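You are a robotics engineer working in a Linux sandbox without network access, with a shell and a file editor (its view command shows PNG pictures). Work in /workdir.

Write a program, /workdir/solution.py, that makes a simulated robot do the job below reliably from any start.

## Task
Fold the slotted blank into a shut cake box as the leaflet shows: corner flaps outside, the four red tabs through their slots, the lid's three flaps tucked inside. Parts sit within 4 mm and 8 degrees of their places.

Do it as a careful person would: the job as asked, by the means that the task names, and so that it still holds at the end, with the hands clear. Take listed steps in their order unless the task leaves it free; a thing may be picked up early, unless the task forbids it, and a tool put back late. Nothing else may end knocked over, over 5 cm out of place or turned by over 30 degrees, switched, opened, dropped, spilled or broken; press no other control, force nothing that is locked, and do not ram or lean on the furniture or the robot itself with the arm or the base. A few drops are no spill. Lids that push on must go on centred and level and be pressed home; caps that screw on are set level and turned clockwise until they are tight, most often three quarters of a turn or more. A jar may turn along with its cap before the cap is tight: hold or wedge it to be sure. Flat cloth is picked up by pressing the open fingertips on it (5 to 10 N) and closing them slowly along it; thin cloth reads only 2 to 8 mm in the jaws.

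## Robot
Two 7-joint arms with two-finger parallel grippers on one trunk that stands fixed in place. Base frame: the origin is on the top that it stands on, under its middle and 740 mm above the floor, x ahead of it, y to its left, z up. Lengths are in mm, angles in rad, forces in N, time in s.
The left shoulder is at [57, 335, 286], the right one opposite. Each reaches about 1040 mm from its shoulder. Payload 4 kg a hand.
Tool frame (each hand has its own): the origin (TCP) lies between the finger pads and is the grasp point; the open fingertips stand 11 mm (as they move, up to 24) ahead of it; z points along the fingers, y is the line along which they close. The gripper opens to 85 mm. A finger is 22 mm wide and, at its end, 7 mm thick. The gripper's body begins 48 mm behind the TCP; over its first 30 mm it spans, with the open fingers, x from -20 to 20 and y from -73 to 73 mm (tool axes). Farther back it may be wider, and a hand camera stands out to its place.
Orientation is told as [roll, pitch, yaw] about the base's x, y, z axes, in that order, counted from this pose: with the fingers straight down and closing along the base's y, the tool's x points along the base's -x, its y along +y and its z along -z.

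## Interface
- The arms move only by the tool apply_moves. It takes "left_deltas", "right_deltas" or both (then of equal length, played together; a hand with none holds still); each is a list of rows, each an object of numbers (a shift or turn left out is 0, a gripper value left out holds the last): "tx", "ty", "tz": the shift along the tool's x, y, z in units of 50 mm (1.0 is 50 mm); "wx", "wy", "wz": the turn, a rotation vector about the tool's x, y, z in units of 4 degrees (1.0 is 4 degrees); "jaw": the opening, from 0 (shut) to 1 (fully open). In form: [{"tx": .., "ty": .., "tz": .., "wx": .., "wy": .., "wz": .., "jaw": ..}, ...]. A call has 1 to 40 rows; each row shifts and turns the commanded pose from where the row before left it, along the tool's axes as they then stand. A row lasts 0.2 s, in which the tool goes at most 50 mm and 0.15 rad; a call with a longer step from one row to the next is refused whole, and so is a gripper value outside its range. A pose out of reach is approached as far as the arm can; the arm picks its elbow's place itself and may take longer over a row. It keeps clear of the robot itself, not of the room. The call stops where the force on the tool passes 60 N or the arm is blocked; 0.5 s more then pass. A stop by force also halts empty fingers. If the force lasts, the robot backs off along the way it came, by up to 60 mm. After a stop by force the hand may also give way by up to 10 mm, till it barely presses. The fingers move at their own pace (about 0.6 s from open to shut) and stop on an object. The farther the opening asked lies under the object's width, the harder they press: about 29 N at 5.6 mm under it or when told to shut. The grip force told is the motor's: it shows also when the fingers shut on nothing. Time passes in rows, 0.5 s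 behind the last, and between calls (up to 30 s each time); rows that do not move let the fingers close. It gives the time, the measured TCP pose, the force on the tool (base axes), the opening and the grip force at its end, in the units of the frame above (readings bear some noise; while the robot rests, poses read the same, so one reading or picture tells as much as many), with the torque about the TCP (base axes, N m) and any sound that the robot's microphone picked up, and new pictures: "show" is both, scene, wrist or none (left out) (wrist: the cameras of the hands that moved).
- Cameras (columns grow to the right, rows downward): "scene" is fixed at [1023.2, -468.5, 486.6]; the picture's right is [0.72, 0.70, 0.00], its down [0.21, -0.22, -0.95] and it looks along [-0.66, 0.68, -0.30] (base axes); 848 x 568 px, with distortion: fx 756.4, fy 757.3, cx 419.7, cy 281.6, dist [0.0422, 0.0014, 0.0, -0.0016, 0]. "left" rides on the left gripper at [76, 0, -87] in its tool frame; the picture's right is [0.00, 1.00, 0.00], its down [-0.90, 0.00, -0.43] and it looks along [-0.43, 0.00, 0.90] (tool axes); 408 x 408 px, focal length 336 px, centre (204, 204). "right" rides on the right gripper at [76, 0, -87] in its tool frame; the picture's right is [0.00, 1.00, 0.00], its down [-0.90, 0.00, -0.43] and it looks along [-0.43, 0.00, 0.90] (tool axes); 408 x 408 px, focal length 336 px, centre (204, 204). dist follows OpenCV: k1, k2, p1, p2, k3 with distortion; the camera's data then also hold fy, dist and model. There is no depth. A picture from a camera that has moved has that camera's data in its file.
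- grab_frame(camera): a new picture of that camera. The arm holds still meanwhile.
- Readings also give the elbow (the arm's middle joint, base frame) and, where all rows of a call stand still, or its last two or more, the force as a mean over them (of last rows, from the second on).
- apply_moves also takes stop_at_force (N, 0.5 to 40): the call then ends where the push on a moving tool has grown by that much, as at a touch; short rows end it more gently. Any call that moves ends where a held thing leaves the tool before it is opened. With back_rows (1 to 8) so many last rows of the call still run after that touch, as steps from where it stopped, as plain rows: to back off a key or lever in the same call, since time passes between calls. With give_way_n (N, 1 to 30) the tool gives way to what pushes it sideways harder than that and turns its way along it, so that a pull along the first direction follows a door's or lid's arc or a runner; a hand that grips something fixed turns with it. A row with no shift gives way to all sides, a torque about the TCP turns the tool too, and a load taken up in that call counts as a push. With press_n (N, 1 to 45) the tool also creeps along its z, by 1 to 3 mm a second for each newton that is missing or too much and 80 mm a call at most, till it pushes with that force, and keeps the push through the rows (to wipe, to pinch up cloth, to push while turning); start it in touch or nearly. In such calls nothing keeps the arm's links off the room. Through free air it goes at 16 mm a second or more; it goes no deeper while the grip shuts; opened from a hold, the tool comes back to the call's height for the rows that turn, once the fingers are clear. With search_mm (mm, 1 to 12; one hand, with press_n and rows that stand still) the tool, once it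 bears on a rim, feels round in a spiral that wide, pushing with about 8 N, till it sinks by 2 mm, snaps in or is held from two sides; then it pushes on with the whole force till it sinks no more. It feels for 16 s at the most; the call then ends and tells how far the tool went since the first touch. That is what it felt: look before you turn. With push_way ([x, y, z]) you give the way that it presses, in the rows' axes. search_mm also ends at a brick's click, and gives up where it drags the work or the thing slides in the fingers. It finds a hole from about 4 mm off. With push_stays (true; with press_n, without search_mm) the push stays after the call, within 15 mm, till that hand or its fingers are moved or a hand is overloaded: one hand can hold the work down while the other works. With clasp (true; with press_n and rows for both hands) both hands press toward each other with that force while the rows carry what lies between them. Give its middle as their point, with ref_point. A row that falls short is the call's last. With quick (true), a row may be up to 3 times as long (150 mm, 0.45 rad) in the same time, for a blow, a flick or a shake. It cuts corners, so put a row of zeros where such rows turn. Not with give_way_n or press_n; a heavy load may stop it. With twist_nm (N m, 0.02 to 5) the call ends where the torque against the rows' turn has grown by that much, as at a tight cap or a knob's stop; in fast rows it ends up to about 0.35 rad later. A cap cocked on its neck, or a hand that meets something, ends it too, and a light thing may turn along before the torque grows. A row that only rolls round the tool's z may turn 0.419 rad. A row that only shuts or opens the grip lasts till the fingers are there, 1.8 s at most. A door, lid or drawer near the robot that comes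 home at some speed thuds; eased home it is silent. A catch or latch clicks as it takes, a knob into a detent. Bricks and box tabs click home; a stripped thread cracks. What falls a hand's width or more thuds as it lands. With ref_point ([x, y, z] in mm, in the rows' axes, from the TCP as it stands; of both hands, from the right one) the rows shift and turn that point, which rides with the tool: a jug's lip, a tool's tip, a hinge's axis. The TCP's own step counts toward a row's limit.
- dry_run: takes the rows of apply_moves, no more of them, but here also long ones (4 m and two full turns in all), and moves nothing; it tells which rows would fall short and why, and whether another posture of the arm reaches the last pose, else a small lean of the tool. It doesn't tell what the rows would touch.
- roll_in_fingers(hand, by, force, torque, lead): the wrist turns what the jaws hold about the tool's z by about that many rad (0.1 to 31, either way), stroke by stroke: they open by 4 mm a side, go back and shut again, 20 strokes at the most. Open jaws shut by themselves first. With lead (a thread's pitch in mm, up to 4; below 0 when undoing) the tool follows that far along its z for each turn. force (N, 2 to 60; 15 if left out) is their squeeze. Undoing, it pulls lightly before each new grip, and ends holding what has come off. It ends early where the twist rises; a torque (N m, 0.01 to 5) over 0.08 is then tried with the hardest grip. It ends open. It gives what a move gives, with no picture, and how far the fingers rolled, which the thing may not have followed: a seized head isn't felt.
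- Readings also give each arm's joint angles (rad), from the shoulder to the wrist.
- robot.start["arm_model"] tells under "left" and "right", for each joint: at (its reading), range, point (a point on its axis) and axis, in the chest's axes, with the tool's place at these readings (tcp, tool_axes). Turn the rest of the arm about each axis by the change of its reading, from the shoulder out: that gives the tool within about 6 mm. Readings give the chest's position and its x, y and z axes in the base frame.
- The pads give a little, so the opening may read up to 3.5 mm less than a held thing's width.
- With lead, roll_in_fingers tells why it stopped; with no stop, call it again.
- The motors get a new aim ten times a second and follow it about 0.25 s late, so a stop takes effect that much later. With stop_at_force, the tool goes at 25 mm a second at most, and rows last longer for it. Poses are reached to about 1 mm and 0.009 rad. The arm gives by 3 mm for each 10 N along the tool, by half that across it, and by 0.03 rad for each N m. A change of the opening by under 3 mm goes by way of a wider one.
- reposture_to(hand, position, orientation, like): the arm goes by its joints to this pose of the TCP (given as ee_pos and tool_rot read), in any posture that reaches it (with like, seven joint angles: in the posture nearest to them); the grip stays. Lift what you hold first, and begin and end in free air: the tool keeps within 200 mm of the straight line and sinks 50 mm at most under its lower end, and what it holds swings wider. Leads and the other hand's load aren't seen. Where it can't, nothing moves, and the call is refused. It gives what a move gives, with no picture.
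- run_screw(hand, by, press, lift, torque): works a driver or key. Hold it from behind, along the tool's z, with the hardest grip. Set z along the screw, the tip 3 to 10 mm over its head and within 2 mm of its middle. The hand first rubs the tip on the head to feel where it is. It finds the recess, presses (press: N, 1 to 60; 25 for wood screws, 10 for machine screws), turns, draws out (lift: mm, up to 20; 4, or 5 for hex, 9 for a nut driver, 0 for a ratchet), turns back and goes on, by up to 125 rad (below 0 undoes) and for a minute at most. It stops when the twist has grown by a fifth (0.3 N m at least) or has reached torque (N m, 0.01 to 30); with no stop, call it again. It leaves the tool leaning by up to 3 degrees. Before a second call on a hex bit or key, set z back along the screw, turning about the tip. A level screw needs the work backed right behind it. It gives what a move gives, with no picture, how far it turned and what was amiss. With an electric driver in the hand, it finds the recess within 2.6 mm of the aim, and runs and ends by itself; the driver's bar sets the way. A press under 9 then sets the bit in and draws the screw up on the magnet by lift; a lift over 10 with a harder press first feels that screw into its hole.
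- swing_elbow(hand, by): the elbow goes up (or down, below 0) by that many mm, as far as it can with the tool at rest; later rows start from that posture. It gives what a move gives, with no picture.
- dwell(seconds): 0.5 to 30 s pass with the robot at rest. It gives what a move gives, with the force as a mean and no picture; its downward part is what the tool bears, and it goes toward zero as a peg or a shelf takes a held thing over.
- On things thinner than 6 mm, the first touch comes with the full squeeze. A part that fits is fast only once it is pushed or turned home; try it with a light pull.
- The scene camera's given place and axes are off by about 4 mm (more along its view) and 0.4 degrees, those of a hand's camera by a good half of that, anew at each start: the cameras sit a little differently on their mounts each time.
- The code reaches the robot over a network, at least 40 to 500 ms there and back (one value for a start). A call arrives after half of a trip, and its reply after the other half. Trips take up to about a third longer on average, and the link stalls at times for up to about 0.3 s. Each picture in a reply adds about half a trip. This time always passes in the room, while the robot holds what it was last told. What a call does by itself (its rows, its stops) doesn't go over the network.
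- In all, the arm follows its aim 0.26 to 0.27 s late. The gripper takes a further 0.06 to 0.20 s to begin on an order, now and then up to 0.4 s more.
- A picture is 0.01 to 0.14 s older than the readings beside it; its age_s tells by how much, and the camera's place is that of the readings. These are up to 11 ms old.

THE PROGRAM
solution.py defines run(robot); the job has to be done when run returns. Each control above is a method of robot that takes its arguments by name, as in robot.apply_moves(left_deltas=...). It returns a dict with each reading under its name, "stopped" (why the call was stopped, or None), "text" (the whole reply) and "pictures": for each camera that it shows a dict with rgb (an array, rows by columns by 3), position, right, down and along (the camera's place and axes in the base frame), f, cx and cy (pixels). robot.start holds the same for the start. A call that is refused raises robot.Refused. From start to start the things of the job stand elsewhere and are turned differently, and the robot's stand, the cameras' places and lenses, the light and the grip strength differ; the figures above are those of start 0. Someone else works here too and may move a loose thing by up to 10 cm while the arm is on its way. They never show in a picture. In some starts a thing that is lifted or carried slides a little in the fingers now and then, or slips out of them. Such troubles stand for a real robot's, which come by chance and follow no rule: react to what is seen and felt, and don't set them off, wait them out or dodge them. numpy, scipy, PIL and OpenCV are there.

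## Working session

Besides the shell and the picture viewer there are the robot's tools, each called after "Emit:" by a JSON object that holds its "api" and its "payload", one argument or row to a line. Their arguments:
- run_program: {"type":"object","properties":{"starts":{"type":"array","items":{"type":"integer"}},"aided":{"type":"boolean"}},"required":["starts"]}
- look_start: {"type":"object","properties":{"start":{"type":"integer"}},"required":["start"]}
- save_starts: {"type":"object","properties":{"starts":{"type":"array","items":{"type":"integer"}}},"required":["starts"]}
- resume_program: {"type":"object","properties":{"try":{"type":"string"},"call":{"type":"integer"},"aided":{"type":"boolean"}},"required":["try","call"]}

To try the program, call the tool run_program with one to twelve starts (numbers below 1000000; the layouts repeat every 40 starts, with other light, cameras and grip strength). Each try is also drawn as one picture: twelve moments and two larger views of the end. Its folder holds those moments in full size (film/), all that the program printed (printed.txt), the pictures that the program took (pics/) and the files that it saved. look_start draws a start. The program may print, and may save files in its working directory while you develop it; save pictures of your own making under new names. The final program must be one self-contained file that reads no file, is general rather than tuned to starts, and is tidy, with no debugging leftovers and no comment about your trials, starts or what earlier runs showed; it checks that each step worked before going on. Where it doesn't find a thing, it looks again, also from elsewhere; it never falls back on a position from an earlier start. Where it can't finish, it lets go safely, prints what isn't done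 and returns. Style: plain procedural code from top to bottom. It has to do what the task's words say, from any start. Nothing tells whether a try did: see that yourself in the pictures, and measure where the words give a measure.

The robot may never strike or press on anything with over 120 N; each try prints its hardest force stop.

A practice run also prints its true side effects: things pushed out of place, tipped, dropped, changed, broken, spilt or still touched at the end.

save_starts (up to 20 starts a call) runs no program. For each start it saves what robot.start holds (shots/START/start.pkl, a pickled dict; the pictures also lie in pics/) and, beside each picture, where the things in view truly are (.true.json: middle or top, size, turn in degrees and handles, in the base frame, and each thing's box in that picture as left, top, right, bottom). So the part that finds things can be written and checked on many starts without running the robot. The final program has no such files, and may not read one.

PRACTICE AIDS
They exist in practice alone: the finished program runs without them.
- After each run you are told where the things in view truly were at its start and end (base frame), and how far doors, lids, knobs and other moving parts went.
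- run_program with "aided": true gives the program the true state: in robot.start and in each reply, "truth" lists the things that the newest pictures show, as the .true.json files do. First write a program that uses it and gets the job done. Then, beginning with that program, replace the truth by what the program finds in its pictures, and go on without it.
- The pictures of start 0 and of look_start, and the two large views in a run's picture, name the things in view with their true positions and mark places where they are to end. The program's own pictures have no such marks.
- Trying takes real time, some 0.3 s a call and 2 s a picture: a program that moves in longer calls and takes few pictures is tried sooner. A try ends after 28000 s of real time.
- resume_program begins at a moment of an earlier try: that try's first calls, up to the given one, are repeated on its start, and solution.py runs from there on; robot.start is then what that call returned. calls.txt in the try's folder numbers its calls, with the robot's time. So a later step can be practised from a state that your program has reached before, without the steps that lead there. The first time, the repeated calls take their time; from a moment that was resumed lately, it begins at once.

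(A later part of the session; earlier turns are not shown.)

Emit:
{"api": "run_program", "payload": {
  "starts": [0,9,33],
  "aided": true
}}

```text
start 0: the program ran to its end; ended at 498 s after 151 calls; force stops 0; side effects: none; picture: runs/036_start0/film.png
truly, at the start (base frame, mm): sturdy cake box middle [117.0, 182.0, 1.0], turned -19.0 degrees; sturdy cake box right wall middle [213.0, 148.0, 9.0], turned to 14.0 degrees (shut 90.0, open 0.0); sturdy cake box front right corner flap middle [167.0, 67.0, 10.0], turned to 10.0 degrees (shut 90.0, open 0.0); sturdy cake box back right corner flap middle [227.0, 242.0, 3.0], turned to 10.0 degrees (shut 90.0, open 0.0); sturdy cake box tuck flap middle [201.0, 425.0, 4.0], turned to 16.0 degrees (shut 90.0, open 0.0); sturdy cake box right dust flap middle [261.0, 331.0, 6.0], turned to 14.0 degrees (shut 90.0, open 0.0); sturdy cake box front wall middle [86.0, 94.0, 8.0], turned to 12.0 degrees (shut 90.0, open 0.0)
truly, at the end (base frame, mm): sturdy cake box middle [190.0, 113.0, 1.0], turned -20.0 degrees; sturdy cake box back right tab middle [300.0, 160.0, 29.0], turned to 66.7 degrees (shut 84.0, open 0.0); sturdy cake box right dust flap middle [336.0, 261.0, 6.0], turned to 14.0 degrees (shut 90.0, open 0.0); sturdy cake box back right corner flap middle [297.0, 174.0, 12.0], turned to 50.8 degrees (shut 90.0, open 0.0); sturdy cake box lid middle [254.0, 290.0, 1.0], turned to -0.0 degrees (shut 90.0, open 0.0); sturdy cake box tuck flap middle [278.0, 356.0, 4.0], turned to 16.0 degrees (shut 90.0, open 0.0); sturdy cake box back wall middle [222.0, 202.0, 1.0], turned to 0.0 degrees (shut 90.0, open 0.0); sturdy cake box back left tab middle [137.0, 218.0, 28.0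], turned to 86.5 degrees (shut 84.0, open 0.0); sturdy cake box left dust flap middle [173.0, 320.0, 6.0], turned to 14.0 degrees (shut 90.0, open 0.0); sturdy cake box back left corner flap middle [147.0, 228.0, 12.0], turned to 51.3 degrees (shut 90.0, open 0.0); sturdy cake box right wall middle [287.0, 79.0, 9.0], turned to 14.2 degrees (shut 90.0, open 0.0); sturdy cake box left wall middle [94.0, 148.0, 9.0], turned to 13.9 degrees (shut 90.0, open 0.0); sturdy cake box front right tab middle [263.0, 4.0, 12.0], turned to 16.0 degrees (shut 84.0, open 0.0); sturdy cake box front right corner flap middle [239.0, -2.0, 10.0], turned to 10.0 degrees (shut 90.0, open 0.0); sturdy cake box front wall middle [159.0, 26.0, 8.0], turned to 11.9 degrees (shut 90.0, open 0.0); sturdy cake box front left tab middle [64.0, 75.0, 12.0], turned to 16.0 degrees (shut 84.0, open 0.0)
truly, parts that move: sturdy cake box right wall turns from 90 (shut) to 0 (open) degrees: 14 at the start, 14 to 14.2 on the way, 14.2 at the end; sturdy cake box front right corner flap turns from 90 (shut) to 0 (open) degrees: 10 at the start, 10 to 10 on the way, 10 at the end; sturdy cake box back right corner flap turns from 90 (shut) to 0 (open) degrees: 10 at the start, 4.2 to 95.3 on the way, 50.8 at the end; sturdy cake box tuck flap turns from 90 (shut) to 0 (open) degrees: 16 at the start, 16 to 16 on the way, 16 at the end; sturdy cake box right dust flap turns from 90 (shut) to 0 (open) degrees: 14 at the start, 14 to 14 on the way, 14 at the end; sturdy cake box front wall turns from 90 (shut) to 0 (open) degrees: 12 at the start, 11.9 to 12 on the way, 11.9 at the end; sturdy cake box lid turns from 90 (shut) to 0 (open) degrees: -0 at the start, -0.1 to -0 on the way, -0 at the end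; sturdy cake box back wall turns from 90 (shut) to 0 (open) degrees: -0 at the start, -0 to 0.1 on the way, 0 at the end
The box is folded and shut.
151  498 end t0 fw12 bw0 l0 tf17 lw14 ldf15 flcf11 flt16 blcf53 blt92 rw15 rdf15 frcf11 frt16 brcf51 brt69

start 9: the program ran to its end; ended at 597 s after 155 calls; force stops 0; side effects: none; picture: runs/036_start9/film.png
truly, at the start (base frame, mm): sturdy cake box middle [184.0, -228.0, 1.0], turned 172.0 degrees; green staff t-shirt middle [328.0, 247.0, 44.0], its own corners (two of the hem, then the upper outer ends) [[268.0, 175.0, 4.0], [322.0, 268.0, 2.0], [363.0, 99.0, 12.0], [237.0, 240.0, 1.0]], the middle of its top edge [429.0, 302.0, 5.0], 12% lying open; sturdy cake box left dust flap middle [242.0, -427.0, 6.0], turned to 14.0 degrees (shut 90.0, open 0.0); sturdy cake box back left tab middle [277.0, -323.0, 8.0], turned to 16.0 degrees (shut 84.0, open 0.0); sturdy cake box back left corner flap middle [254.0, -332.0, 3.0], turned to 10.0 degrees (shut 90.0, open 0.0); cake box leaflet middle [549.0, -169.0, 133.0], turned -37.0 degrees; sturdy cake box left wall middle [285.0, -243.0, 9.0], turned to 14.0 degrees (shut 90.0, open 0.0); sturdy cake box tuck flap middle [146.0, -483.0, 4.0], turned to 16.0 degrees (shut 90.0, open 0.0); sturdy cake box lid middle [156.0, -414.0, 1.0], turned to -0.0 degrees (shut 90.0, open 0.0); sturdy cake box back wall middle [170.0, -321.0, 1.0], turned to -0.0 degrees (shut 90.0, open 0.0); sturdy cake box front left tab middle [300.0, -166.0, 12.0], turned to 16.0 degrees (shut 84.0, open 0.0)
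truly, at the end (base frame, mm): sturdy cake box middle [186.0, -61.0, 1.0], turned 171.0 degrees; green staff t-shirt middle [328.0, 247.0, 44.0], its own corners (two of the hem, then the upper outer ends) [[268.0, 175.0, 4.0], [322.0, 268.0, 2.0], [363.0, 99.0, 12.0], [237.0, 240.0, 1.0]], the middle of its top edge [429.0, 302.0, 5.0], 12% lying open; sturdy cake box back left tab middle [259.0, -153.0, 29.0], turned to 67.8 degrees (shut 84.0, open 0.0); sturdy cake box left dust flap middle [243.0, -260.0, 6.0], turned to 14.0 degrees (shut 90.0, open 0.0); sturdy cake box back left corner flap middle [250.0, -165.0, 12.0], turned to 52.2 degrees (shut 90.0, open 0.0); cake box leaflet middle [549.0, -169.0, 133.0], turned -37.0 degrees; sturdy cake box lid middle [157.0, -246.0, 1.0], turned to -0.0 degrees (shut 90.0, open 0.0); sturdy cake box left wall middle [287.0, -76.0, 9.0], turned to 13.8 degrees (shut 90.0, open 0.0); sturdy cake box tuck flap middle [146.0, -315.0, 4.0], turned to 16.0 degrees (shut 90.0, open 0.0); sturdy cake box back wall middle [172.0, -154.0, 1.0], turned to 0.0 degrees (shut 90.0, open 0.0); sturdy cake box front wall middle [201.0, 32.0, 8.0], turned to 11.9 degrees (shut 90.0, open 0.0); sturdy cake box front left corner flap middle [284.0, 17.0, 10.0], turned to 10.0 degrees (shut 90.0, open 0.0); sturdy cake box back right tab middle [91.0, -127.0, 29.0], turned to 90.6 degrees (shut 84.0, open 0.0); sturdy cake box back right corner flap middle [94.0, -140.0, 12.0], turned to 54.9 degrees (shut 90.0, open 0.0); sturdy cake box front left tab middle [303.0, 1.0, 12.0], turned to 16.0 degrees (shut 84.0, open 0.0); sturdy cake box right dust flap middle [71.0, -233.0, 6.0], turned to 14.0 degrees (shut 90.0, open 0.0)
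truly, parts that move: sturdy cake box left dust flap turns from 90 (shut) to 0 (open) degrees: 14 at the start, 14 to 14 on the way, 14 at the end; sturdy cake box back left tab turns from 84 (shut) to 0 (open) degrees: 16 at the start, 16 to 164.7 on the way, 67.8 at the end; sturdy cake box back left corner flap turns from 90 (shut) to 0 (open) degrees: 10 at the start, 4.3 to 94.3 on the way, 52.2 at the end; sturdy cake box left wall turns from 90 (shut) to 0 (open) degrees: 14 at the start, 13.8 to 14 on the way, 13.8 at the end; sturdy cake box tuck flap turns from 90 (shut) to 0 (open) degrees: 16 at the start, 16 to 16 on the way, 16 at the end; sturdy cake box lid turns from 90 (shut) to 0 (open) degrees: -0 at the start, -0.1 to -0 on the way, -0 at the end; sturdy cake box back wall turns from 90 (shut) to 0 (open) degrees: -0 at the start, -0 to 0.1 on the way, 0 at the end; sturdy cake box front left tab turns from 84 (shut) to 0 (open) degrees: 16 at the start, 16 to 16 on the way, 16 at the end
The box is folded and shut.
155  596 end t0 fw12 bw0 l0 tf18 lw14 ldf15 flcf10 flt21 blcf52 blt78 rw14 rdf13 frcf10 frt17 brcf54 brt91

start 33: the program ran to its end; ended at 527 s after 158 calls; force stops 0; side effects: none; picture: runs/036_start33/film.png
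truly, at the start (base frame, mm): sturdy cake box middle [198.0, -57.0, 1.0], turned 163.0 degrees; cake box leaflet middle [474.0, -238.0, 133.0], turned -82.0 degrees; sturdy cake box front left tab middle [323.0, -13.0, 12.0], turned to 16.0 degrees (shut 84.0, open 0.0); sturdy cake box front left corner flap middle [307.0, 6.0, 10.0], turned to 10.0 degrees (shut 90.0, open 0.0); green staff t-shirt middle [607.0, 243.0, 44.0], its own corners (two of the hem, then the upper outer ends) [[513.0, 235.0, 4.0], [617.0, 262.0, 2.0], [526.0, 114.0, 12.0], [538.0, 302.0, 1.0]], the middle of its top edge [717.0, 211.0, 5.0], 12% lying open; sturdy cake box left wall middle [296.0, -87.0, 9.0], turned to 14.0 degrees (shut 90.0, open 0.0); sturdy cake box front wall middle [226.0, 32.0, 8.0], turned to 12.0 degrees (shut 90.0, open 0.0); sturdy cake box back left tab middle [275.0, -165.0, 8.0], turned to 16.0 degrees (shut 84.0, open 0.0); sturdy cake box left dust flap middle [225.0, -262.0, 6.0], turned to 14.0 degrees (shut 90.0, open 0.0); sturdy cake box back left corner flap middle [252.0, -171.0, 3.0], turned to 10.0 degrees (shut 90.0, open 0.0); sturdy cake box front right corner flap middle [145.0, 56.0, 10.0], turned to 10.0 degrees (shut 90.0, open 0.0); sturdy cake box front right tab middle [121.0, 50.0, 12.0], turned to 16.0 degrees (shut 84.0, open 0.0); sturdy cake box lid middle [142.0, -236.0, 1.0], turned to -0.0 degrees (shut 90.0, open 0.0); sturdy cake box tuck flap middle [122.0, -303.0, 4.0], turned to 16.0 degrees (shut 90.0, open 0.0); sturdy cake box back wall middle [170.0, -147.0, 1.0], turned to -0.0 degrees (shut 90.0, open 0.0); sturdy cake box right wall middle [101.0, -26.0, 9.0], turned to 14.0 degrees (shut 90.0, open 0.0)
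truly, at the end (base frame, mm): sturdy cake box middle [198.0, -54.0, 1.0], turned 159.0 degrees; cake box leaflet middle [474.0, -238.0, 133.0], turned -82.0 degrees; sturdy cake box back left tab middle [250.0, -161.0, 30.0], turned to 59.2 degrees (shut 84.0, open 0.0); sturdy cake box back left corner flap middle [238.0, -170.0, 12.0], turned to 51.9 degrees (shut 90.0, open 0.0); sturdy cake box left dust flap middle [210.0, -261.0, 6.0], turned to 14.0 degrees (shut 90.0, open 0.0); sturdy cake box left wall middle [293.0, -91.0, 9.0], turned to 13.9 degrees (shut 90.0, open 0.0); sturdy cake box lid middle [129.0, -229.0, 1.0], turned to -0.0 degrees (shut 90.0, open 0.0); sturdy cake box back wall middle [163.0, -142.0, 1.0], turned to 0.0 degrees (shut 90.0, open 0.0); sturdy cake box tuck flap middle [103.0, -294.0, 4.0], turned to 16.0 degrees (shut 90.0, open 0.0); sturdy cake box front left tab middle [324.0, -20.0, 12.0], turned to 16.0 degrees (shut 84.0, open 0.0); green staff t-shirt middle [607.0, 243.0, 44.0], its own corners (two of the hem, then the upper outer ends) [[513.0, 235.0, 4.0], [617.0, 262.0, 2.0], [526.0, 114.0, 12.0], [538.0, 302.0, 1.0]], the middle of its top edge [717.0, 211.0, 5.0], 12% lying open; sturdy cake box front wall middle [232.0, 33.0, 8.0], turned to 12.0 degrees (shut 90.0, open 0.0); sturdy cake box front left corner flap middle [310.0, 1.0, 10.0], turned to 10.0 degrees (shut 90.0, open 0.0); sturdy cake box front right corner flap middle [152.0, 62.0, 10.0], turned to 10.0 degrees (shut 90.0, open 0.0); sturdy cake box back right tab middle [89.0, -98.0, 28.0], turned to 87.8 degrees (shut 84.0, open 0.0); sturdy cake box back right corner flap middle [89.0, -112.0, 12.0], turned to 52.3 degrees (shut 90.0, open 0.0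)
truly, parts that move: sturdy cake box front left tab turns from 84 (shut) to 0 (open) degrees: 16 at the start, 16 to 16 on the way, 16 at the end; sturdy cake box front left corner flap turns from 90 (shut) to 0 (open) degrees: 10 at the start, 10 to 10 on the way, 10 at the end; sturdy cake box left wall turns from 90 (shut) to 0 (open) degrees: 14 at the start, 13.9 to 14 on the way, 13.9 at the end; sturdy cake box front wall turns from 90 (shut) to 0 (open) degrees: 12 at the start, 12 to 12 on the way, 12 at the end; sturdy cake box back left tab turns from 84 (shut) to 0 (open) degrees: 16 at the start, 16 to 150.7 on the way, 59.2 at the end; sturdy cake box left dust flap turns from 90 (shut) to 0 (open) degrees: 14 at the start, 14 to 14 on the way, 14 at the end; sturdy cake box back left corner flap turns from 90 (shut) to 0 (open) degrees: 10 at the start, 1 to 95.6 on the way, 51.9 at the end; sturdy cake box front right corner flap turns from 90 (shut) to 0 (open) degrees: 10 at the start, 10 to 10 on the way, 10 at the end
The box is folded and shut.
158  527 end t0 fw12 bw0 l0 tf18 lw14 ldf15 flcf10 flt14 blcf54 blt70 rw14 rdf15 frcf11 frt17 brcf54 brt80
```

```bash
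cd /workdir; ls; ls src; wc -c src/*.py; ls runs | tail -12
```

```text
mk.sh
pics
runs
shots
solution.py
src
start0
work
a_geo.py
b_arm.py
c_room.py
d_move.py
dev_fake.py
dev_log.py
dev_room.py
dev_truth.py
e_ways.py
ed.py
f1.txt
f_jobs.py
g_plan.py
h_card.py
h_eye.py
h_look.py
h_room.py
i_run.py
mk.py
t1.py
t10.py
t11.py
t12.py
t13.py
t14.py
t2.py
t3.py
t4.py
t5.py
t6.py
t7.py
t8.py
t9.py
t_eye.py
t_load.py
t_plan.py
t_tip.py
x1.py
x2.py
x_bench.py
x_loosen.py
x_survey.py
  6101 src/a_geo.py
  7600 src/b_arm.py
  4681 src/c_room.py
  9114 src/d_move.py
  3755 src/dev_fake.py
  6539 src/dev_log.py
   666 src/dev_room.py
  4688 src/dev_truth.py
 15452 src/e_ways.py
   250 src/ed.py
  6729 src/f_jobs.py
 11024 src/g_plan.py
 15427 src/h_card.py
  6412 src/h_eye.py
  9078 src/h_look.py
  5031 src/h_room.py
  7746 src/i_run.py
   871 src/mk.py
  1026 src/t1.py
   473 src/t10.py
   727 src/t11.py
  1328 src/t12.py
  1296 src/t13.py
   622 src/t14.py
   657 src/t2.py
  2849 src/t3.py
  2458 src/t4.py
  1048 src/t5.py
  1283 src/t6.py
  2246 src/t7.py
   575 src/t8.py
   608 src/t9.py
  2473 src/t_eye.py
   599 src/t_load.py
  1141 src/t_plan.py
  1170 src/t_tip.py
  3396 src/x1.py
  1705 src/x2.py
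  2222 src/x_bench.py
  1008 src/x_loosen.py
   147 src/x_survey.py
152221 total
032_start14
032_start28
032_start33
033_start7
033_start9
035_start0
035_start1
035_start28
035_start9
036_start0
036_start33
036_start9
```

```bash
cd /workdir/src; cat a_geo.py b_arm.py
```

```text
"""Folds the slotted blank into a shut cake box, following the leaflet.

Lengths are in mm and card angles in degrees. Poses are 4 x 4 matrices. The blank's own
frame lies on the table under the middle of its base, x to the right and y toward the lid.
"""
import itertools

import cv2
import numpy as np
from scipy import ndimage
from scipy.spatial import cKDTree
from scipy.spatial.transform import Rotation

X, Y, Z = np.eye(3)
HANDS = ('left', 'right')
OTHER = {'left': 'right', 'right': 'left'}
SIDES = {'left': -1, 'right': 1}


# ---------------------------------------------------------------- geometry

def unit(v):
    v = np.asarray(v, float)
    return v / np.maximum(np.linalg.norm(v, axis=-1, keepdims=True), 1e-12)


def turn(axis, degrees):
    return Rotation.from_rotvec(np.radians(degrees) * unit(axis)).as_matrix()


def pose(position, axes=np.eye(3)):
    matrix = np.eye(4)
    matrix[:3, :3], matrix[:3, 3] = axes, position
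    return matrix


def moved(matrix, points):
    return np.asarray(points, float) @ np.swapaxes(matrix[..., :3, :3], -1, -2) + matrix[..., None, :3, 3]


def on_table(places):
    """The poses of places (x, y, yaw in degrees) on the table."""
    places = np.asarray(places, float)
    poses = np.tile(np.eye(4), (*places.shape[:-1], 1, 1))
    cosine, sine = np.cos(np.radians(places[..., 2])), np.sin(np.radians(places[..., 2]))
    poses[..., 0, 0], poses[..., 0, 1], poses[..., 1, 0], poses[..., 1, 1] = cosine, -sine, sine, cosine
    poses[..., :2, 3] = places[..., :2]
    return poses


def place_of(ground):
    return np.array([*ground[:2, 3], np.degrees(np.arctan2(ground[1, 0], ground[0, 0]))])


def axes_from(z, x):
    z = unit(z)
    x = unit(x - z * (x @ z))
    return np.column_stack([x, np.cross(z, x), z])


def thinned(points, spacing):
    return points[np.unique(np.rint(points / spacing), axis=0, return_index=True)[1]]


def wrap(degrees):
    return (degrees + 180) % 360 - 180


def apart(a, b):
    """Distance in mm and angle in rad between two poses."""
    cosine = (np.trace(a[:3, :3].T @ b[:3, :3]) - 1) / 2
    return np.linalg.norm(a[:3, 3] - b[:3, 3]), np.arccos(np.clip(cosine, -1, 1))


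def between(a, b, mm, rad):
    """Evenly spaced poses after a, up to and including b."""
    distance, angle = apart(a, b)
    count = int(max(1, np.ceil(distance / mm), np.ceil(angle / rad)))
    shares = np.arange(1, count + 1)[:, None] / count
    spin = Rotation.from_matrix(a[:3, :3].T @ b[:3, :3]).as_rotvec()
    poses = np.tile(np.eye(4), (count, 1, 1))
    poses[:, :3, :3] = a[:3, :3] @ Rotation.from_rotvec(shares * spin).as_matrix()
    poses[:, :3, 3] = a[:3, 3] + shares * (b[:3, 3] - a[:3, 3])
    return list(poses)


# ---------------------------------------------------------------- the blank

# Each panel: its parent, the start of its crease there, the directions along and out from
# the crease, and its outline in those two directions.
PANELS = {'base': (None, (0, 0), (1, 0), (0, 1), [(-69, -61), (69, -61), (69, 61), (-69, 61)])}
PANELS['front wall'] = ('base', (0, -61), (1, 0), (0, -1), [(-70.7, 0), (70.7, 0), (70.7, 66.5), (-70.7, 66.5)])
PANELS['back wall'] = ('base', (0, 61), (1, 0), (0, 1), [(-71, 0), (71, 0), (71, 67), (-71, 67)])
PANELS['lid'] = ('back wall', (0, 67), (1, 0), (0, 1), [(-66.6, 0), (66.6, 0), (66.6, 120), (-66.6, 120)])
PANELS['tuck flap'] = ('lid', (0, 120), (1, 0), (0, 1), [(-63, 0), (63, 0), (63, 13), (56.5, 19.6), (-56.5, 19.6), (-63, 13)])
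for side, sign in SIDES.items():
    PANELS[f'{side} wall'] = ('base', (69 * sign, 0), (0, 1), (sign, 0), [(-59.7, 0), (59.7, 0), (59.7, 66.7), (-59.7, 66.7)])
    PANELS[f'{side} dust flap'] = ('lid', (66.6 * sign, 0), (0, 1), (sign, 0), [(1.8, 0), (116.8, 0), (62.2, 60.7)])
    for end in ('front', 'back'):
        PANELS[f'{end} {side} corner flap'] = (f'{end} wall', (71 * sign, 0), (0, 1), (sign, 0),
                                               [(2, 0), (65.7, 0), (64.7, 17.3), (42.5, 29.7), (4.3, 29.7)])
        PANELS[f'{end} {side} tab'] = (f'{end} {side} corner flap', (0, 30), (1, 0), (0, 1),
                                       [(9.8, 0), (28.6, 0), (28.6, 5), (25.2, 11.3), (13.7, 11.3), (9.8, 5)])

# A shape gives every crease's angle, and how far the tray is tipped on to its back wall.
FLAT = {'tipped': 0, 'front wall': 12, 'back wall': 0, 'lid': 0, 'tuck flap': 16}
for side in SIDES:
    FLAT.update({f'{side} wall': 14, f'{side} dust flap': 14})
    for end in ('front', 'back'):
        FLAT.update({f'{end} {side} corner flap': 10, f'{end} {side} tab': 16})


def panel_frames(shape):
    """Each panel's frame: x along its crease, y out from it, z out of its inner face."""
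    frames = {'base': pose([0, 61, 1], turn(X, -shape['tipped'])) @ pose([0, -61, 0])}
    for name, (parent, start, along, out, _) in PANELS.items():
        if parent:
            cosine, sine = np.cos(np.radians(shape[name])), np.sin(np.radians(shape[name]))
            frames[name] = frames[parent] @ np.array([[along[0], out[0] * cosine, -out[0] * sine, start[0]],
                                                      [along[1], out[1] * cosine, -out[1] * sine, start[1]],
                                                      [0, sine, cosine, 0], [0, 0, 0, 1]])
    return frames


def outline_dots(outline, step):
    """Points round an outline and on a coarser grid inside it."""
    corners = np.array(outline, float)
    dots = [np.linspace(a, b, int(np.linalg.norm(b - a) / step) + 1, endpoint=False)
            for a, b in zip(corners, np.roll(corners, -1, 0))]
    low, high = corners.min(0), corners.max(0)
    for dot in itertools.product(*[np.arange(low[i] + 2 * step, high[i] - step, 2 * step) for i in (0, 1)]):
        if cv2.pointPolygonTest(corners.astype('f4'), dot, False) > 0:
            dots.append([dot])
    return np.pad(np.vstack(dots), ((0, 0), (0, 1)))


DOTS = {name: outline_dots(panel[4], 8) for name, panel in PANELS.items()}


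def card_dots(shape, names=tuple(PANELS)):
    frames = panel_frames(shape)
    return np.vstack([moved(frames[name], DOTS[name]) for name in names])


# ---------------------------------------------------------------- the arms

SHOULDER = {'left': np.array([60, 330, 285.7]), 'right': np.array([60, -330, 285.7])}
JOINT_SIGN = {'left': np.array([-1, 1, 1, 1, 1, 1, 1]), 'right': np.array([1, 1, -1, 1, -1, 1, -1])}
UPPER_ARM, FOREARM, WRIST_TO_TCP = 420.8, 314.4, 309.5
JOINT_LOW = np.array([-3.054, -2.199, -3.054, 0.035, -3.054, -2.042, -3.054])
JOINT_HIGH = np.array([3.054, 2.199, 3.054, 2.531, 3.054, 2.042, 3.054])
JOINT_SPARE = np.array([0.1, 0.1, 0.25, 0.035, 0.12, 0.08, 0.12])
TOOL_DOWN = np.diag([-1.0, 1.0, -1.0])
FULLY_OPEN = 85.0

# Balls that cover a hand with shut fingers: x, y, z from the TCP, radius, and the share of
# the opening by which each moves outward.
HAND_BALLS = np.array([
    (0, 1, 13, 12, .5), (0, -1, 13, 12, -.5), (0, 6, -6, 17, .5), (0, -6, -6, 17, -.5),
    (0, 16, -30, 23, .45), (0, -16, -30, 23, -.45), (0, 38, -62, 26, .12), (0, -38, -62, 26, -.12),
    (0, 0, -85, 40, 0), (-30, 0, -98, 30, 0), (80, 0, -98, 31, 0), (52, 0, -128, 22, 0), (0, 0, -135, 44, 0),
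    (52, 24, -178, 28, 0), (52, -24, -178, 28, 0), (0, 0, -185, 46, 0), (0, 0, -240, 47, 0), (0, 0, -305, 56, 0)])
FINGER_BALLS = 8
RADII = np.r_[HAND_BALLS[:, 3], 50, 50, 50, 50, 58, 50, 50, 50]
ARM = {hand: {} for hand in HANDS}


def fingertips_ahead(opening):
    return float(np.interp(opening, [0, 20, 42, 64, 85], [24, 23.9, 22.2, 17.8, 10.7]))


def tool_at(tip, axes, opening=0):
    """The tool pose that has the middle of its fingertips at this point."""
    return pose(tip - axes[:, 2] * fingertips_ahead(opening), axes)


def drawn_back(tool, mm):
    return tool @ pose([0, 0, -mm])


def finger_corners(axes, opening=0):
    """The corners of both fingertips, from their middle; the first four are the +y finger's."""
    return np.array([(x, finger * (opening / 2 + y), 0)
                     for finger in (1, -1) for y in (0, 7) for x in (-11, 11)]) @ axes.T


def hand_balls(tools, opening):
    centres = HAND_BALLS[:, :3] + np.outer(HAND_BALLS[:, 4] * opening, Y)
    centres[:6, 2] += fingertips_ahead(opening) - 24
    return moved(tools, centres)


def arm_balls(hand, tools, elbows, opening):
    """Centres of the balls that cover the hand, the forearm and the upper arm."""
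    wrists = tools[..., :3, 3] - WRIST_TO_TCP * tools[..., :3, 2]
    forearm = [elbows + share * (wrists - elbows) for share in (0.8, 0.6, 0.4, 0.2, 0)]
    upper = [elbows + share * (SHOULDER[hand] - elbows) for share in (0.18, 0.36, 0.54)]
    return np.concatenate([hand_balls(tools, opening), np.stack(forearm + upper, -2)], -2)


def gap_between(balls, others):
    """The least gap between two sets of balls (whole arms or only hands)."""
    square = ((balls ** 2).sum(-1)[..., :, None] + (others ** 2).sum(-1)[..., None, :]
              - 2 * balls @ np.swapaxes(others, -1, -2))
    radii = RADII[:balls.shape[-2], None] + RADII[:others.shape[-2]]
    return (np.sqrt(np.maximum(square, 0)) - radii).min((-1, -2))


def gap_to_dots(tools, opening, dots, fingers=True):
    """The least gap between each tool pose's hand and some points, with or without its fingers."""
    local = (dots - tools[..., None, :3, 3]) @ tools[..., :3, :3]
    x, y = np.abs(local[..., 0]), np.abs(local[..., 1]) - opening / 2
    back = fingertips_ahead(opening) - local[..., 2]
    links = np.minimum(0.8 * (back - 8), 63 - 0.38 * opening)
    gap = np.maximum.reduce([x - 20, 0.8 * (y - links), 40 - back, back - 115, np.minimum(6 - y, 66 - back)])
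    if fingers:
        gap = np.minimum(gap, np.maximum.reduce([x - 11, -y, 0.85 * (y - 7 - 0.6 * np.maximum(back - 4, 0)),
                                                 -back, back - 46]))
    for ball in HAND_BALLS[FINGER_BALLS:FINGER_BALLS + 5]:
        gap = np.minimum(gap, np.linalg.norm(local - ball[:3], axis=-1) - ball[3])
    return gap.min(-1)


def zyz_angles(axes):
    return (np.arctan2(axes[..., 1, 2], axes[..., 0, 2]), np.arccos(np.clip(axes[..., 2, 2], -1, 1)),
            np.arctan2(axes[..., 2, 1], -axes[..., 2, 0]))


def twin_angles(angles, twin, signs):
    """Where twin is set, the other three angles that give the same turn, with the outer two turned by these signs."""
    first, middle, last = angles
    return first - twin * np.copysign(np.pi, signs[0]), np.where(twin, -middle, middle), last - twin * np.copysign(np.pi, signs[-1])


def usual_posture(hand, tools):
    """Joint angles and elbow places for tool poses: the elbow is up, but for the arm's chosen swivel."""
    wrists = tools[..., :3, 3] - WRIST_TO_TCP * tools[..., :3, 2]
    span = np.linalg.norm(wrists - SHOULDER[hand], axis=-1)
    ahead = unit(wrists - SHOULDER[hand])
    up, swivel = unit(Z - ahead * ahead[..., 2:]), np.radians(ARM[hand]['swivel'])
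    up = up * np.cos(swivel) + np.cross(up, ahead) * np.sin(swivel)
    rise = np.arccos(np.clip((UPPER_ARM ** 2 + span ** 2 - FOREARM ** 2) / (2 * UPPER_ARM * span), -1, 1))[..., None]
    bend = np.arccos(np.clip((span ** 2 - UPPER_ARM ** 2 - FOREARM ** 2) / (2 * UPPER_ARM * FOREARM), -1, 1))
    upper, across = ahead * np.cos(rise) + up * np.sin(rise), np.cross(up, ahead)
    elbows = SHOULDER[hand] + UPPER_ARM * upper
    fore = unit(wrists - elbows)
    shoulder = zyz_angles(np.stack([np.cross(across, upper), across, upper], -1))
    wrist = zyz_angles(np.stack([np.cross(across, fore), across, fore], -2) @ (tools[..., :3, :3] * [-1, -1, 1]))
    joints = [*twin_angles(shoulder, ARM[hand]['leans back'], (swivel, -swivel)), bend,
              *twin_angles(wrist, np.abs(wrist[0]) > 2.0, wrist)]
    return np.stack(joints, -1) * JOINT_SIGN[hand], elbows


def arm_at(hand, joints):
    """The tool poses and the elbow places at some sets of joint angles."""
    joints = joints * JOINT_SIGN[hand]
    upper = Rotation.from_euler('ZYZ', joints[:, :3]).as_matrix()
    fore = upper @ Rotation.from_rotvec(joints[:, 3:4] * Y).as_matrix()
    elbows, tools = SHOULDER[hand] + UPPER_ARM * upper[..., 2], np.tile(np.eye(4), (len(joints), 1, 1))
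    tools[:, :3, :3] = fore @ Rotation.from_euler('ZYZ', joints[:, 4:]).as_matrix() * [-1, -1, 1]
    tools[:, :3, 3] = elbows + FOREARM * fore[..., 2] + WRIST_TO_TCP * tools[:, :3, 2]
    return tools, elbows


def forward(hand, joints):
    """The tool pose, the elbow and the Jacobian (m and rad) at these joint angles."""
    frame, point, axes, points = np.eye(3), SHOULDER[hand], [], []
    for index, angle in enumerate(joints * JOINT_SIGN[hand]):
        point = point + frame[:, 2] * {3: UPPER_ARM, 4: FOREARM}.get(index, 0)
        c, s = np.cos(angle), np.sin(angle)
        axes.append(frame[:, 1 if index % 2 else 2] * JOINT_SIGN[hand][index])
        points.append(point)
        frame = frame @ ([[c, 0, s], [0, 1, 0], [-s, 0, c]] if index % 2 else [[c, -s, 0], [s, c, 0], [0, 0, 1]])
    tcp = point + WRIST_TO_TCP * frame[:, 2]
    jacobian = np.hstack([np.cross(axes, tcp - points) / 1000, axes]).T
    return pose(tcp, frame * [-1, -1, 1]), points[3], jacobian


def joint_step(hand, joints, goal):
    """The smallest change of the joints that brings the tool to a pose close by."""
    tool, _, jacobian = forward(hand, joints)
    spin = goal[:3, :3] @ tool[:3, :3].T
    error = np.r_[(goal[:3, 3] - tool[:3, 3]) / 1000, (spin - spin.T)[[2, 0, 1], [1, 2, 0]] / 2]
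    return joints + jacobian.T @ np.linalg.solve(jacobian @ jacobian.T + 1e-6 * np.eye(6), error)


def joint_room(joints):
    """How far the joints are from their stops: under 0 is too near, 1 is ample."""
    return (np.minimum(joints - JOINT_LOW, JOINT_HIGH - joints) / JOINT_SPARE - 1).min(-1) / 1.5
```

```bash
cd /workdir/src; cat c_room.py d_move.py
```

```text
# ---------------------------------------------------------------- the room

CELL = 10.0
GRID_LOW, GRID_SIZE = np.array([-350.0, -750.0, 0.0]), np.array([106, 151, 80])
GRID = GRID_LOW + CELL * np.stack(np.indices(GRID_SIZE, dtype='f4'), -1)
ROOM = {'screens': np.zeros((0, 3))}


def gap_to_stand(points):
    """Distance to the robot's mast, its foot and the two arm bases."""
    x, y, z = points[..., 0], points[..., 1], points[..., 2]
    foot = np.maximum(np.hypot(x, y) - 55, z - 75)
    plate = np.maximum.reduce([np.abs(x + 20) - 92, np.abs(y) - 32, np.abs(z - 85) - 35])
    pole = np.hypot(x + 0.27 * np.maximum(z - 110, 0), y) - 22
    bases = np.maximum(np.hypot(x - 60, np.abs(y) - 330) - 48, z - 335)
    return np.minimum.reduce([foot, plate, pole, bases])


def depth_map(inside):
    """How far each cell lies inside a region; outside it is negative."""
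    cells = ndimage.distance_transform_edt(inside) - ndimage.distance_transform_edt(~inside) + 0.5 - inside
    return (CELL * cells).astype('f4')


def set_room(walls, things, table):
    """Keeps distance maps for the cells that are filled and for the table's top, and the cells that block the view."""
    stand = gap_to_stand(GRID)
    ROOM['things'], ROOM['table'] = depth_map(~(walls | things)), depth_map(table)[..., None]
    ROOM['fixed'], ROOM['walls'] = np.minimum(ROOM['things'], stand), np.minimum(depth_map(~walls), stand)
    solid = things | (stand < -4)
    ROOM['screens'] = thinned(GRID[solid & ~ndimage.binary_erosion(solid)], 2 * CELL)


def room_map(name, points):
    cells = np.clip(np.rint((points - GRID_LOW) / CELL).astype(int), 0, np.array(ROOM[name].shape) - 1)
    return ROOM[name][cells[..., 0], cells[..., 1], cells[..., 2]]


def air_room(name, balls):
    """How free an arm's balls are in a map of the room: under 0 is too near, 1 is ample."""
    gaps = room_map(name, balls) - RADII
    gaps[..., FINGER_BALLS:] = np.minimum(gaps[..., FINGER_BALLS:], balls[..., FINGER_BALLS:, 2] - RADII[FINGER_BALLS:])
    return (gaps.min(-1) - 4) / 25


def card_room(dots, rests, grounds):
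    """How free the card is of other things, and how well the table bears it, at these poses."""
    dots = moved(grounds, dots)
    stand = gap_to_stand(dots) - 10
    return np.minimum.reduce([(room_map('things', dots).min(-1) - 4) / 20,
                              (room_map('table', moved(grounds, rests)).min(-1) - 4) / 15,
                              np.where(dots[..., 2] > 22, stand / 15, 1 + stand.clip(-60, 0) / 80).min(-1)])



def tool_rooms(hand, tools, name):
    joints, elbows = usual_posture(hand, tools)
    return np.minimum(joint_room(joints), air_room(name, arm_balls(hand, tools, elbows, 40)))


def choose_posture(hand):
    """Chooses the swivel that serves an arm best in this room, and its parking place. An upper arm that
    leans back under a shelf can't pass the vertical, so it stays that way."""
    arm = ARM[hand]
    arm['leans back'] = bool(arm['joints'][1] < 0 and room_map('walls', SHOULDER[hand] + UPPER_ARM * Z) < 80)
    tools = np.array([pose(spot, axes) for spot in itertools.product((130, 230, 330), range(-200, 201, 100), (40, 140))
                      for axes in PRESS_AXES])
    scores = {}
    for arm['swivel'] in (0, *range(-45, -14, 10), *range(15, 46, 10)):
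        scores[arm['swivel']] = (tool_rooms(hand, tools, 'walls').clip(0, 1) ** 0.3).mean() - 0.03 * bool(arm['swivel'])
    arm['swivel'] = max(scores, key=scores.get)
    changes = np.array(list(itertools.product((0, -60, 60), (0, -60, -120, 60), (0, -30), (0, -35, -70, 35, 70), (0, -45, 45))))
    tools = np.array([pose([325 + x, -SIDES[hand] * (260 + y), 320 + z],
                           turn(Z, toward) @ turn(Y, 24) @ turn(Z, 180 + 7 * SIDES[hand] + roll) @ TOOL_DOWN)
                      for x, y, z, toward, roll in changes])
    upright = np.abs(usual_posture(hand, tools)[0][:, 1]) < 0.12
    arm['parking'] = tools[np.argmax(tool_rooms(hand, tools, 'fixed').clip(-3, 0.8) - upright - np.abs(changes).sum(1) / 600)]
    note('posture', hand, arm['swivel'], arm['leans back'], arm['parking'][:3, 3], arm['parking'][:3, 2].round(1), tool_rooms(hand, arm['parking'], 'fixed').round(1))


def set_parking():
    """Keeps a distance map for each arm, with the other one parked."""
    for hand in HANDS:
        choose_posture(hand)
    for hand, other in OTHER.items():
        parking = ARM[other]['parking']
        ROOM[hand] = ROOM['fixed']
        for centre, radius in zip(arm_balls(other, parking, usual_posture(other, parking)[1], 30), RADII):
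            ROOM[hand] = np.minimum(ROOM[hand], np.linalg.norm(GRID - centre.astype('f4'), axis=-1) - radius)
# ---------------------------------------------------------------- moving

FAST, STEADY, SLOW = 45.0, 12.0, 4.0
JOINT_REACH = np.array([650, 750, 550, 550, 250, 330, 120])
DICE = np.random.default_rng(0)
BOX = {'place': None, 'shape': dict(FLAT), 'pushed home': {}, 'time': 0}


def take_readings(reply):
    BOX['time'] = reply['time']
    for hand in HANDS:
        axes = Rotation.from_euler('xyz', reply[f'{hand}_tool_rot']).as_matrix() @ TOOL_DOWN
        ARM[hand].update(measured=pose(reply[f'{hand}_ee_pos'], axes), joints=np.array(reply[f'{hand}_joint angles']),
                         elbow=np.array(reply[f'{hand}_elbow']), force=np.array(reply[f'{hand}_wrist_force']),
                         gap=reply[f'{hand}_opening'])
    return reply


def standing_balls(hand):
    return arm_balls(hand, ARM[hand]['measured'], ARM[hand]['elbow'], ARM[hand]['opening'])


def play(robot, hand, path, **options):
    """Runs a path of (tool pose, opening, mm a row) steps and returns the robot's last reply."""
    arm, rows = ARM[hand], []
    for goal, opening, pace in path:
        for tool in between(arm['tool'], goal, pace, min(0.14, pace / 90)):
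            step = np.linalg.inv(arm['tool']) @ tool
            values = np.r_[step[:3, 3] / 50, Rotation.from_matrix(step[:3, :3]).as_rotvec(degrees=True) / 4]
            rows.append(dict(zip(('tx', 'ty', 'tz', 'wx', 'wy', 'wz'), values.tolist())))
            if opening != arm['opening']:
                rows[-1]['jaw'] = opening / FULLY_OPEN
            arm.update(tool=tool, opening=opening)
    for first in range(0, len(rows), 40):
        reply = take_readings(robot.apply_moves(**{f'{hand}_deltas': rows[first:first + 40]}, **options))
        note_heard(reply)
        if reply['stopped'] or 'out of reach' in reply['text']:
            arm.update(tool=arm['measured'], opening=arm['gap'])
            raise RuntimeError(f"the {hand} hand was stopped: {reply['stopped'] or 'out of reach'}")
    return reply


def settle(robot, hand):
    """Lets a hand in the air come to rest and returns its picture. Takes over its pose if it is astray."""
    arm = ARM[hand]
    reply = play(robot, hand, [(arm['tool'], arm['opening'], SLOW)] * 2, show='wrist')
    distance, angle = apart(arm['tool'], arm['measured'])
    if distance > 2.2 or angle > 0.015:
        note('resync', (arm['measured'] - arm['tool'])[:3, 3].round(1), '%.3f' % angle)
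        arm['tool'] = arm['measured']
    return reply['pictures'][hand]


def trace(hand, joints, start, path, other=None, room=None):
    """Follows a path as the arm would. Returns the least room on the way, and the last joint angles."""
    tools, postures = [start], [joints]
    for goal, _, _ in path:
        for tool in between(tools[-1], goal, 22, 0.09):
            joints = joint_step(hand, joint_step(hand, joints, tool), tool)
            if np.abs(joints - postures[-1]).max() > 0.6 or joint_room(joints) < -0.5:
                return -1, joints
            tools.append(tool)
            postures.append(joints)
    postures = np.array(postures)
    balls = arm_balls(hand, *arm_at(hand, postures), max(step[1] for step in path))
    rooms = np.minimum(joint_room(postures), air_room(room or hand, balls))
    if other is not None:
        rooms = np.minimum(rooms, (gap_between(balls, other) - 2) / 20)
    return rooms.min(), joints


def posture_gaps(hand, postures, dots):
    """The gap, less a margin, that each posture leaves to the room, to the robot itself and to the card."""
    balls = arm_balls(hand, *arm_at(hand, postures), ARM[hand]['opening'])
    own = np.linalg.norm(balls[:, :15, None] - balls[:, None, -3:], axis=-1) - RADII[:15, None] - RADII[-1]
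    card = dots.query(balls)[0] - RADII
    return np.minimum.reduce([25 * air_room('fixed', balls), gap_between(balls, standing_balls(OTHER[hand])) - 12,
                              own.min((1, 2)), card.min(1) - 14, (balls[..., 2] - RADII).min(1) - 14])


def joint_distance(a, b):
    return np.linalg.norm((b - a) * JOINT_REACH, axis=-1)


def clear_part(hand, a, b, ends, dots, margin):
    """How far the joints can go straight from a toward b. Less of a gap will do near a route's tight ends."""
    steps = np.linspace(a, b, int(joint_distance(a, b) / 20) + 2)
    wanted = np.min([np.maximum(gap - 11 + joint_distance(steps, end) / 8, min(gap, 0) - 1) for end, gap in ends], 0)
    blocked = posture_gaps(hand, steps, dots) < np.minimum(wanted, margin)
    return steps[max(0, np.argmax(blocked) - 2)] if blocked.any() else b


def find_route(hand, start, goal):
    """Postures that lead clear of everything from one to another, or None. Random trees grow from both ends."""
    dots = cKDTree([-999 * Z] if BOX['place'] is None else moved(on_table(BOX['place']), card_dots(BOX['shape'])))
    ends = list(zip((start, goal), posture_gaps(hand, np.array([start, goal]), dots)))
    trees, spot = ([[start]], [[goal]]), goal
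    for attempt in range(1500):
        margin = max(-10, 9 - attempt // 40)
        for tree in trees[::-1 if attempt % 2 else 1]:
            branch = tree[np.argmin(joint_distance(np.array([branch[-1] for branch in tree]), spot))]
            wanted, spot = spot, clear_part(hand, branch[-1], spot, ends, dots, margin)
            tree.append(branch + [spot])
        if spot is wanted:
            break
        if attempt % 3:
            spot = spot + DICE.normal(0, 150, 7) / JOINT_REACH
        else:
            spot = start + DICE.random() * (goal - start) + DICE.normal(0, min(1.2, 0.3 + attempt / 200), 7)
        spot = spot.clip(JOINT_LOW + JOINT_SPARE, JOINT_HIGH - JOINT_SPARE)
    else:
        return None
    route = trees[0][-1] + trees[1][-1][-2::-1]
    for attempt in range(80):
        index = 1 + attempt % max(1, len(route) - 2)
        if len(route) > 2:
            before, corner, after = route[index - 1:index + 2]
            nearer = corner + DICE.random(7) * (before + DICE.random() * (after - before) - corner)
            if clear_part(hand, before, after, ends, dots, margin) is after:
                del route[index]
            elif all(clear_part(hand, end, nearer, ends, dots, margin) is nearer for end in (before, after)):
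                route[index] = nearer
    return route


def legs_between(hand, a, b):
    """Postures from a to b, close enough for the tool to go nearly straight from each to the next."""
    for count in itertools.count(1):
        tcps = arm_at(hand, np.linspace(a, b, 8 * count + 1))[0][:, :3, 3]
        legs = [tcps[8 * leg:8 * leg + 9] for leg in range(count)]
        if all(np.linalg.norm(leg - np.linspace(leg[0], leg[-1], 9), axis=1).max() < 140
               and leg[[0, -1], 2].min() - leg[:, 2].min() < 30 for leg in legs):
            return list(np.linspace(a, b, count + 1)[1:])


def reposture(robot, hand, tool, joints):
    """Goes straight by the joints to a pose. Where that is refused, the tool is led along the same curve."""
    arm, angles = ARM[hand], Rotation.from_matrix(tool[:3, :3] @ TOOL_DOWN).as_euler('xyz')
    try:
        reply = take_readings(robot.reposture_to(hand=hand, position=tool[:3, 3].tolist(), orientation=angles.tolist(),
                                                 like=joints.tolist()))
    except robot.Refused as refusal:
        note('REFUSED', hand, refusal, arm['joints'].round(2), joints.round(2), loud=True)
        tools = [*arm_at(hand, np.linspace(arm['joints'], joints, 9)[1:-1])[0], tool]
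        play(robot, hand, [(step, arm['opening'], FAST) for step in tools])
        return
    arm['tool'] = tool if apart(tool, arm['measured'])[0] < 5 else arm['measured']
    note_leg(hand, joints, reply)
    if reply['stopped']:
        raise RuntimeError(f"the {hand} arm was stopped: {reply['stopped']}")


def try_travel(robot, hand, tool, opening):
    """Takes a hand through the air to a pose, in the usual posture. Returns whether there was a way."""
    arm, goal = ARM[hand], usual_posture(hand, tool)[0]
    if opening != arm['opening']:
        play(robot, hand, [(arm['tool'], opening, SLOW)])
    for _ in range(3):
        if apart(arm['tool'], tool)[0] < 5 and np.abs(arm['joints'] - goal).max() < 0.25:
            break
        route = find_route(hand, arm['joints'], goal)
        if route is None:
            return False
        postures = [joints for a, b in zip(route, route[1:]) for joints in legs_between(hand, a, b)]
        note_route(hand, route, postures)
        for joints, step in zip(postures, [*arm_at(hand, np.array(postures))[0][:-1], tool]):
            reposture(robot, hand, step, joints)
            if np.abs(arm['joints'] - joints).max() > 0.25:
                break
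    return apart(arm['tool'], tool)[0] < 5


def travel(robot, hand, tool, opening):
    if not try_travel(robot, hand, tool, opening):
        raise RuntimeError(f'no clear way for the {hand} arm')


def park(robot, hand):
    travel(robot, hand, ARM[hand]['parking'], ARM[hand]['opening'])


def park_both(robot):
    for hand in sorted(HANDS, key=lambda hand: apart(ARM[hand]['tool'], ARM[OTHER[hand]]['parking'])[0]):
        park(robot, hand)
```

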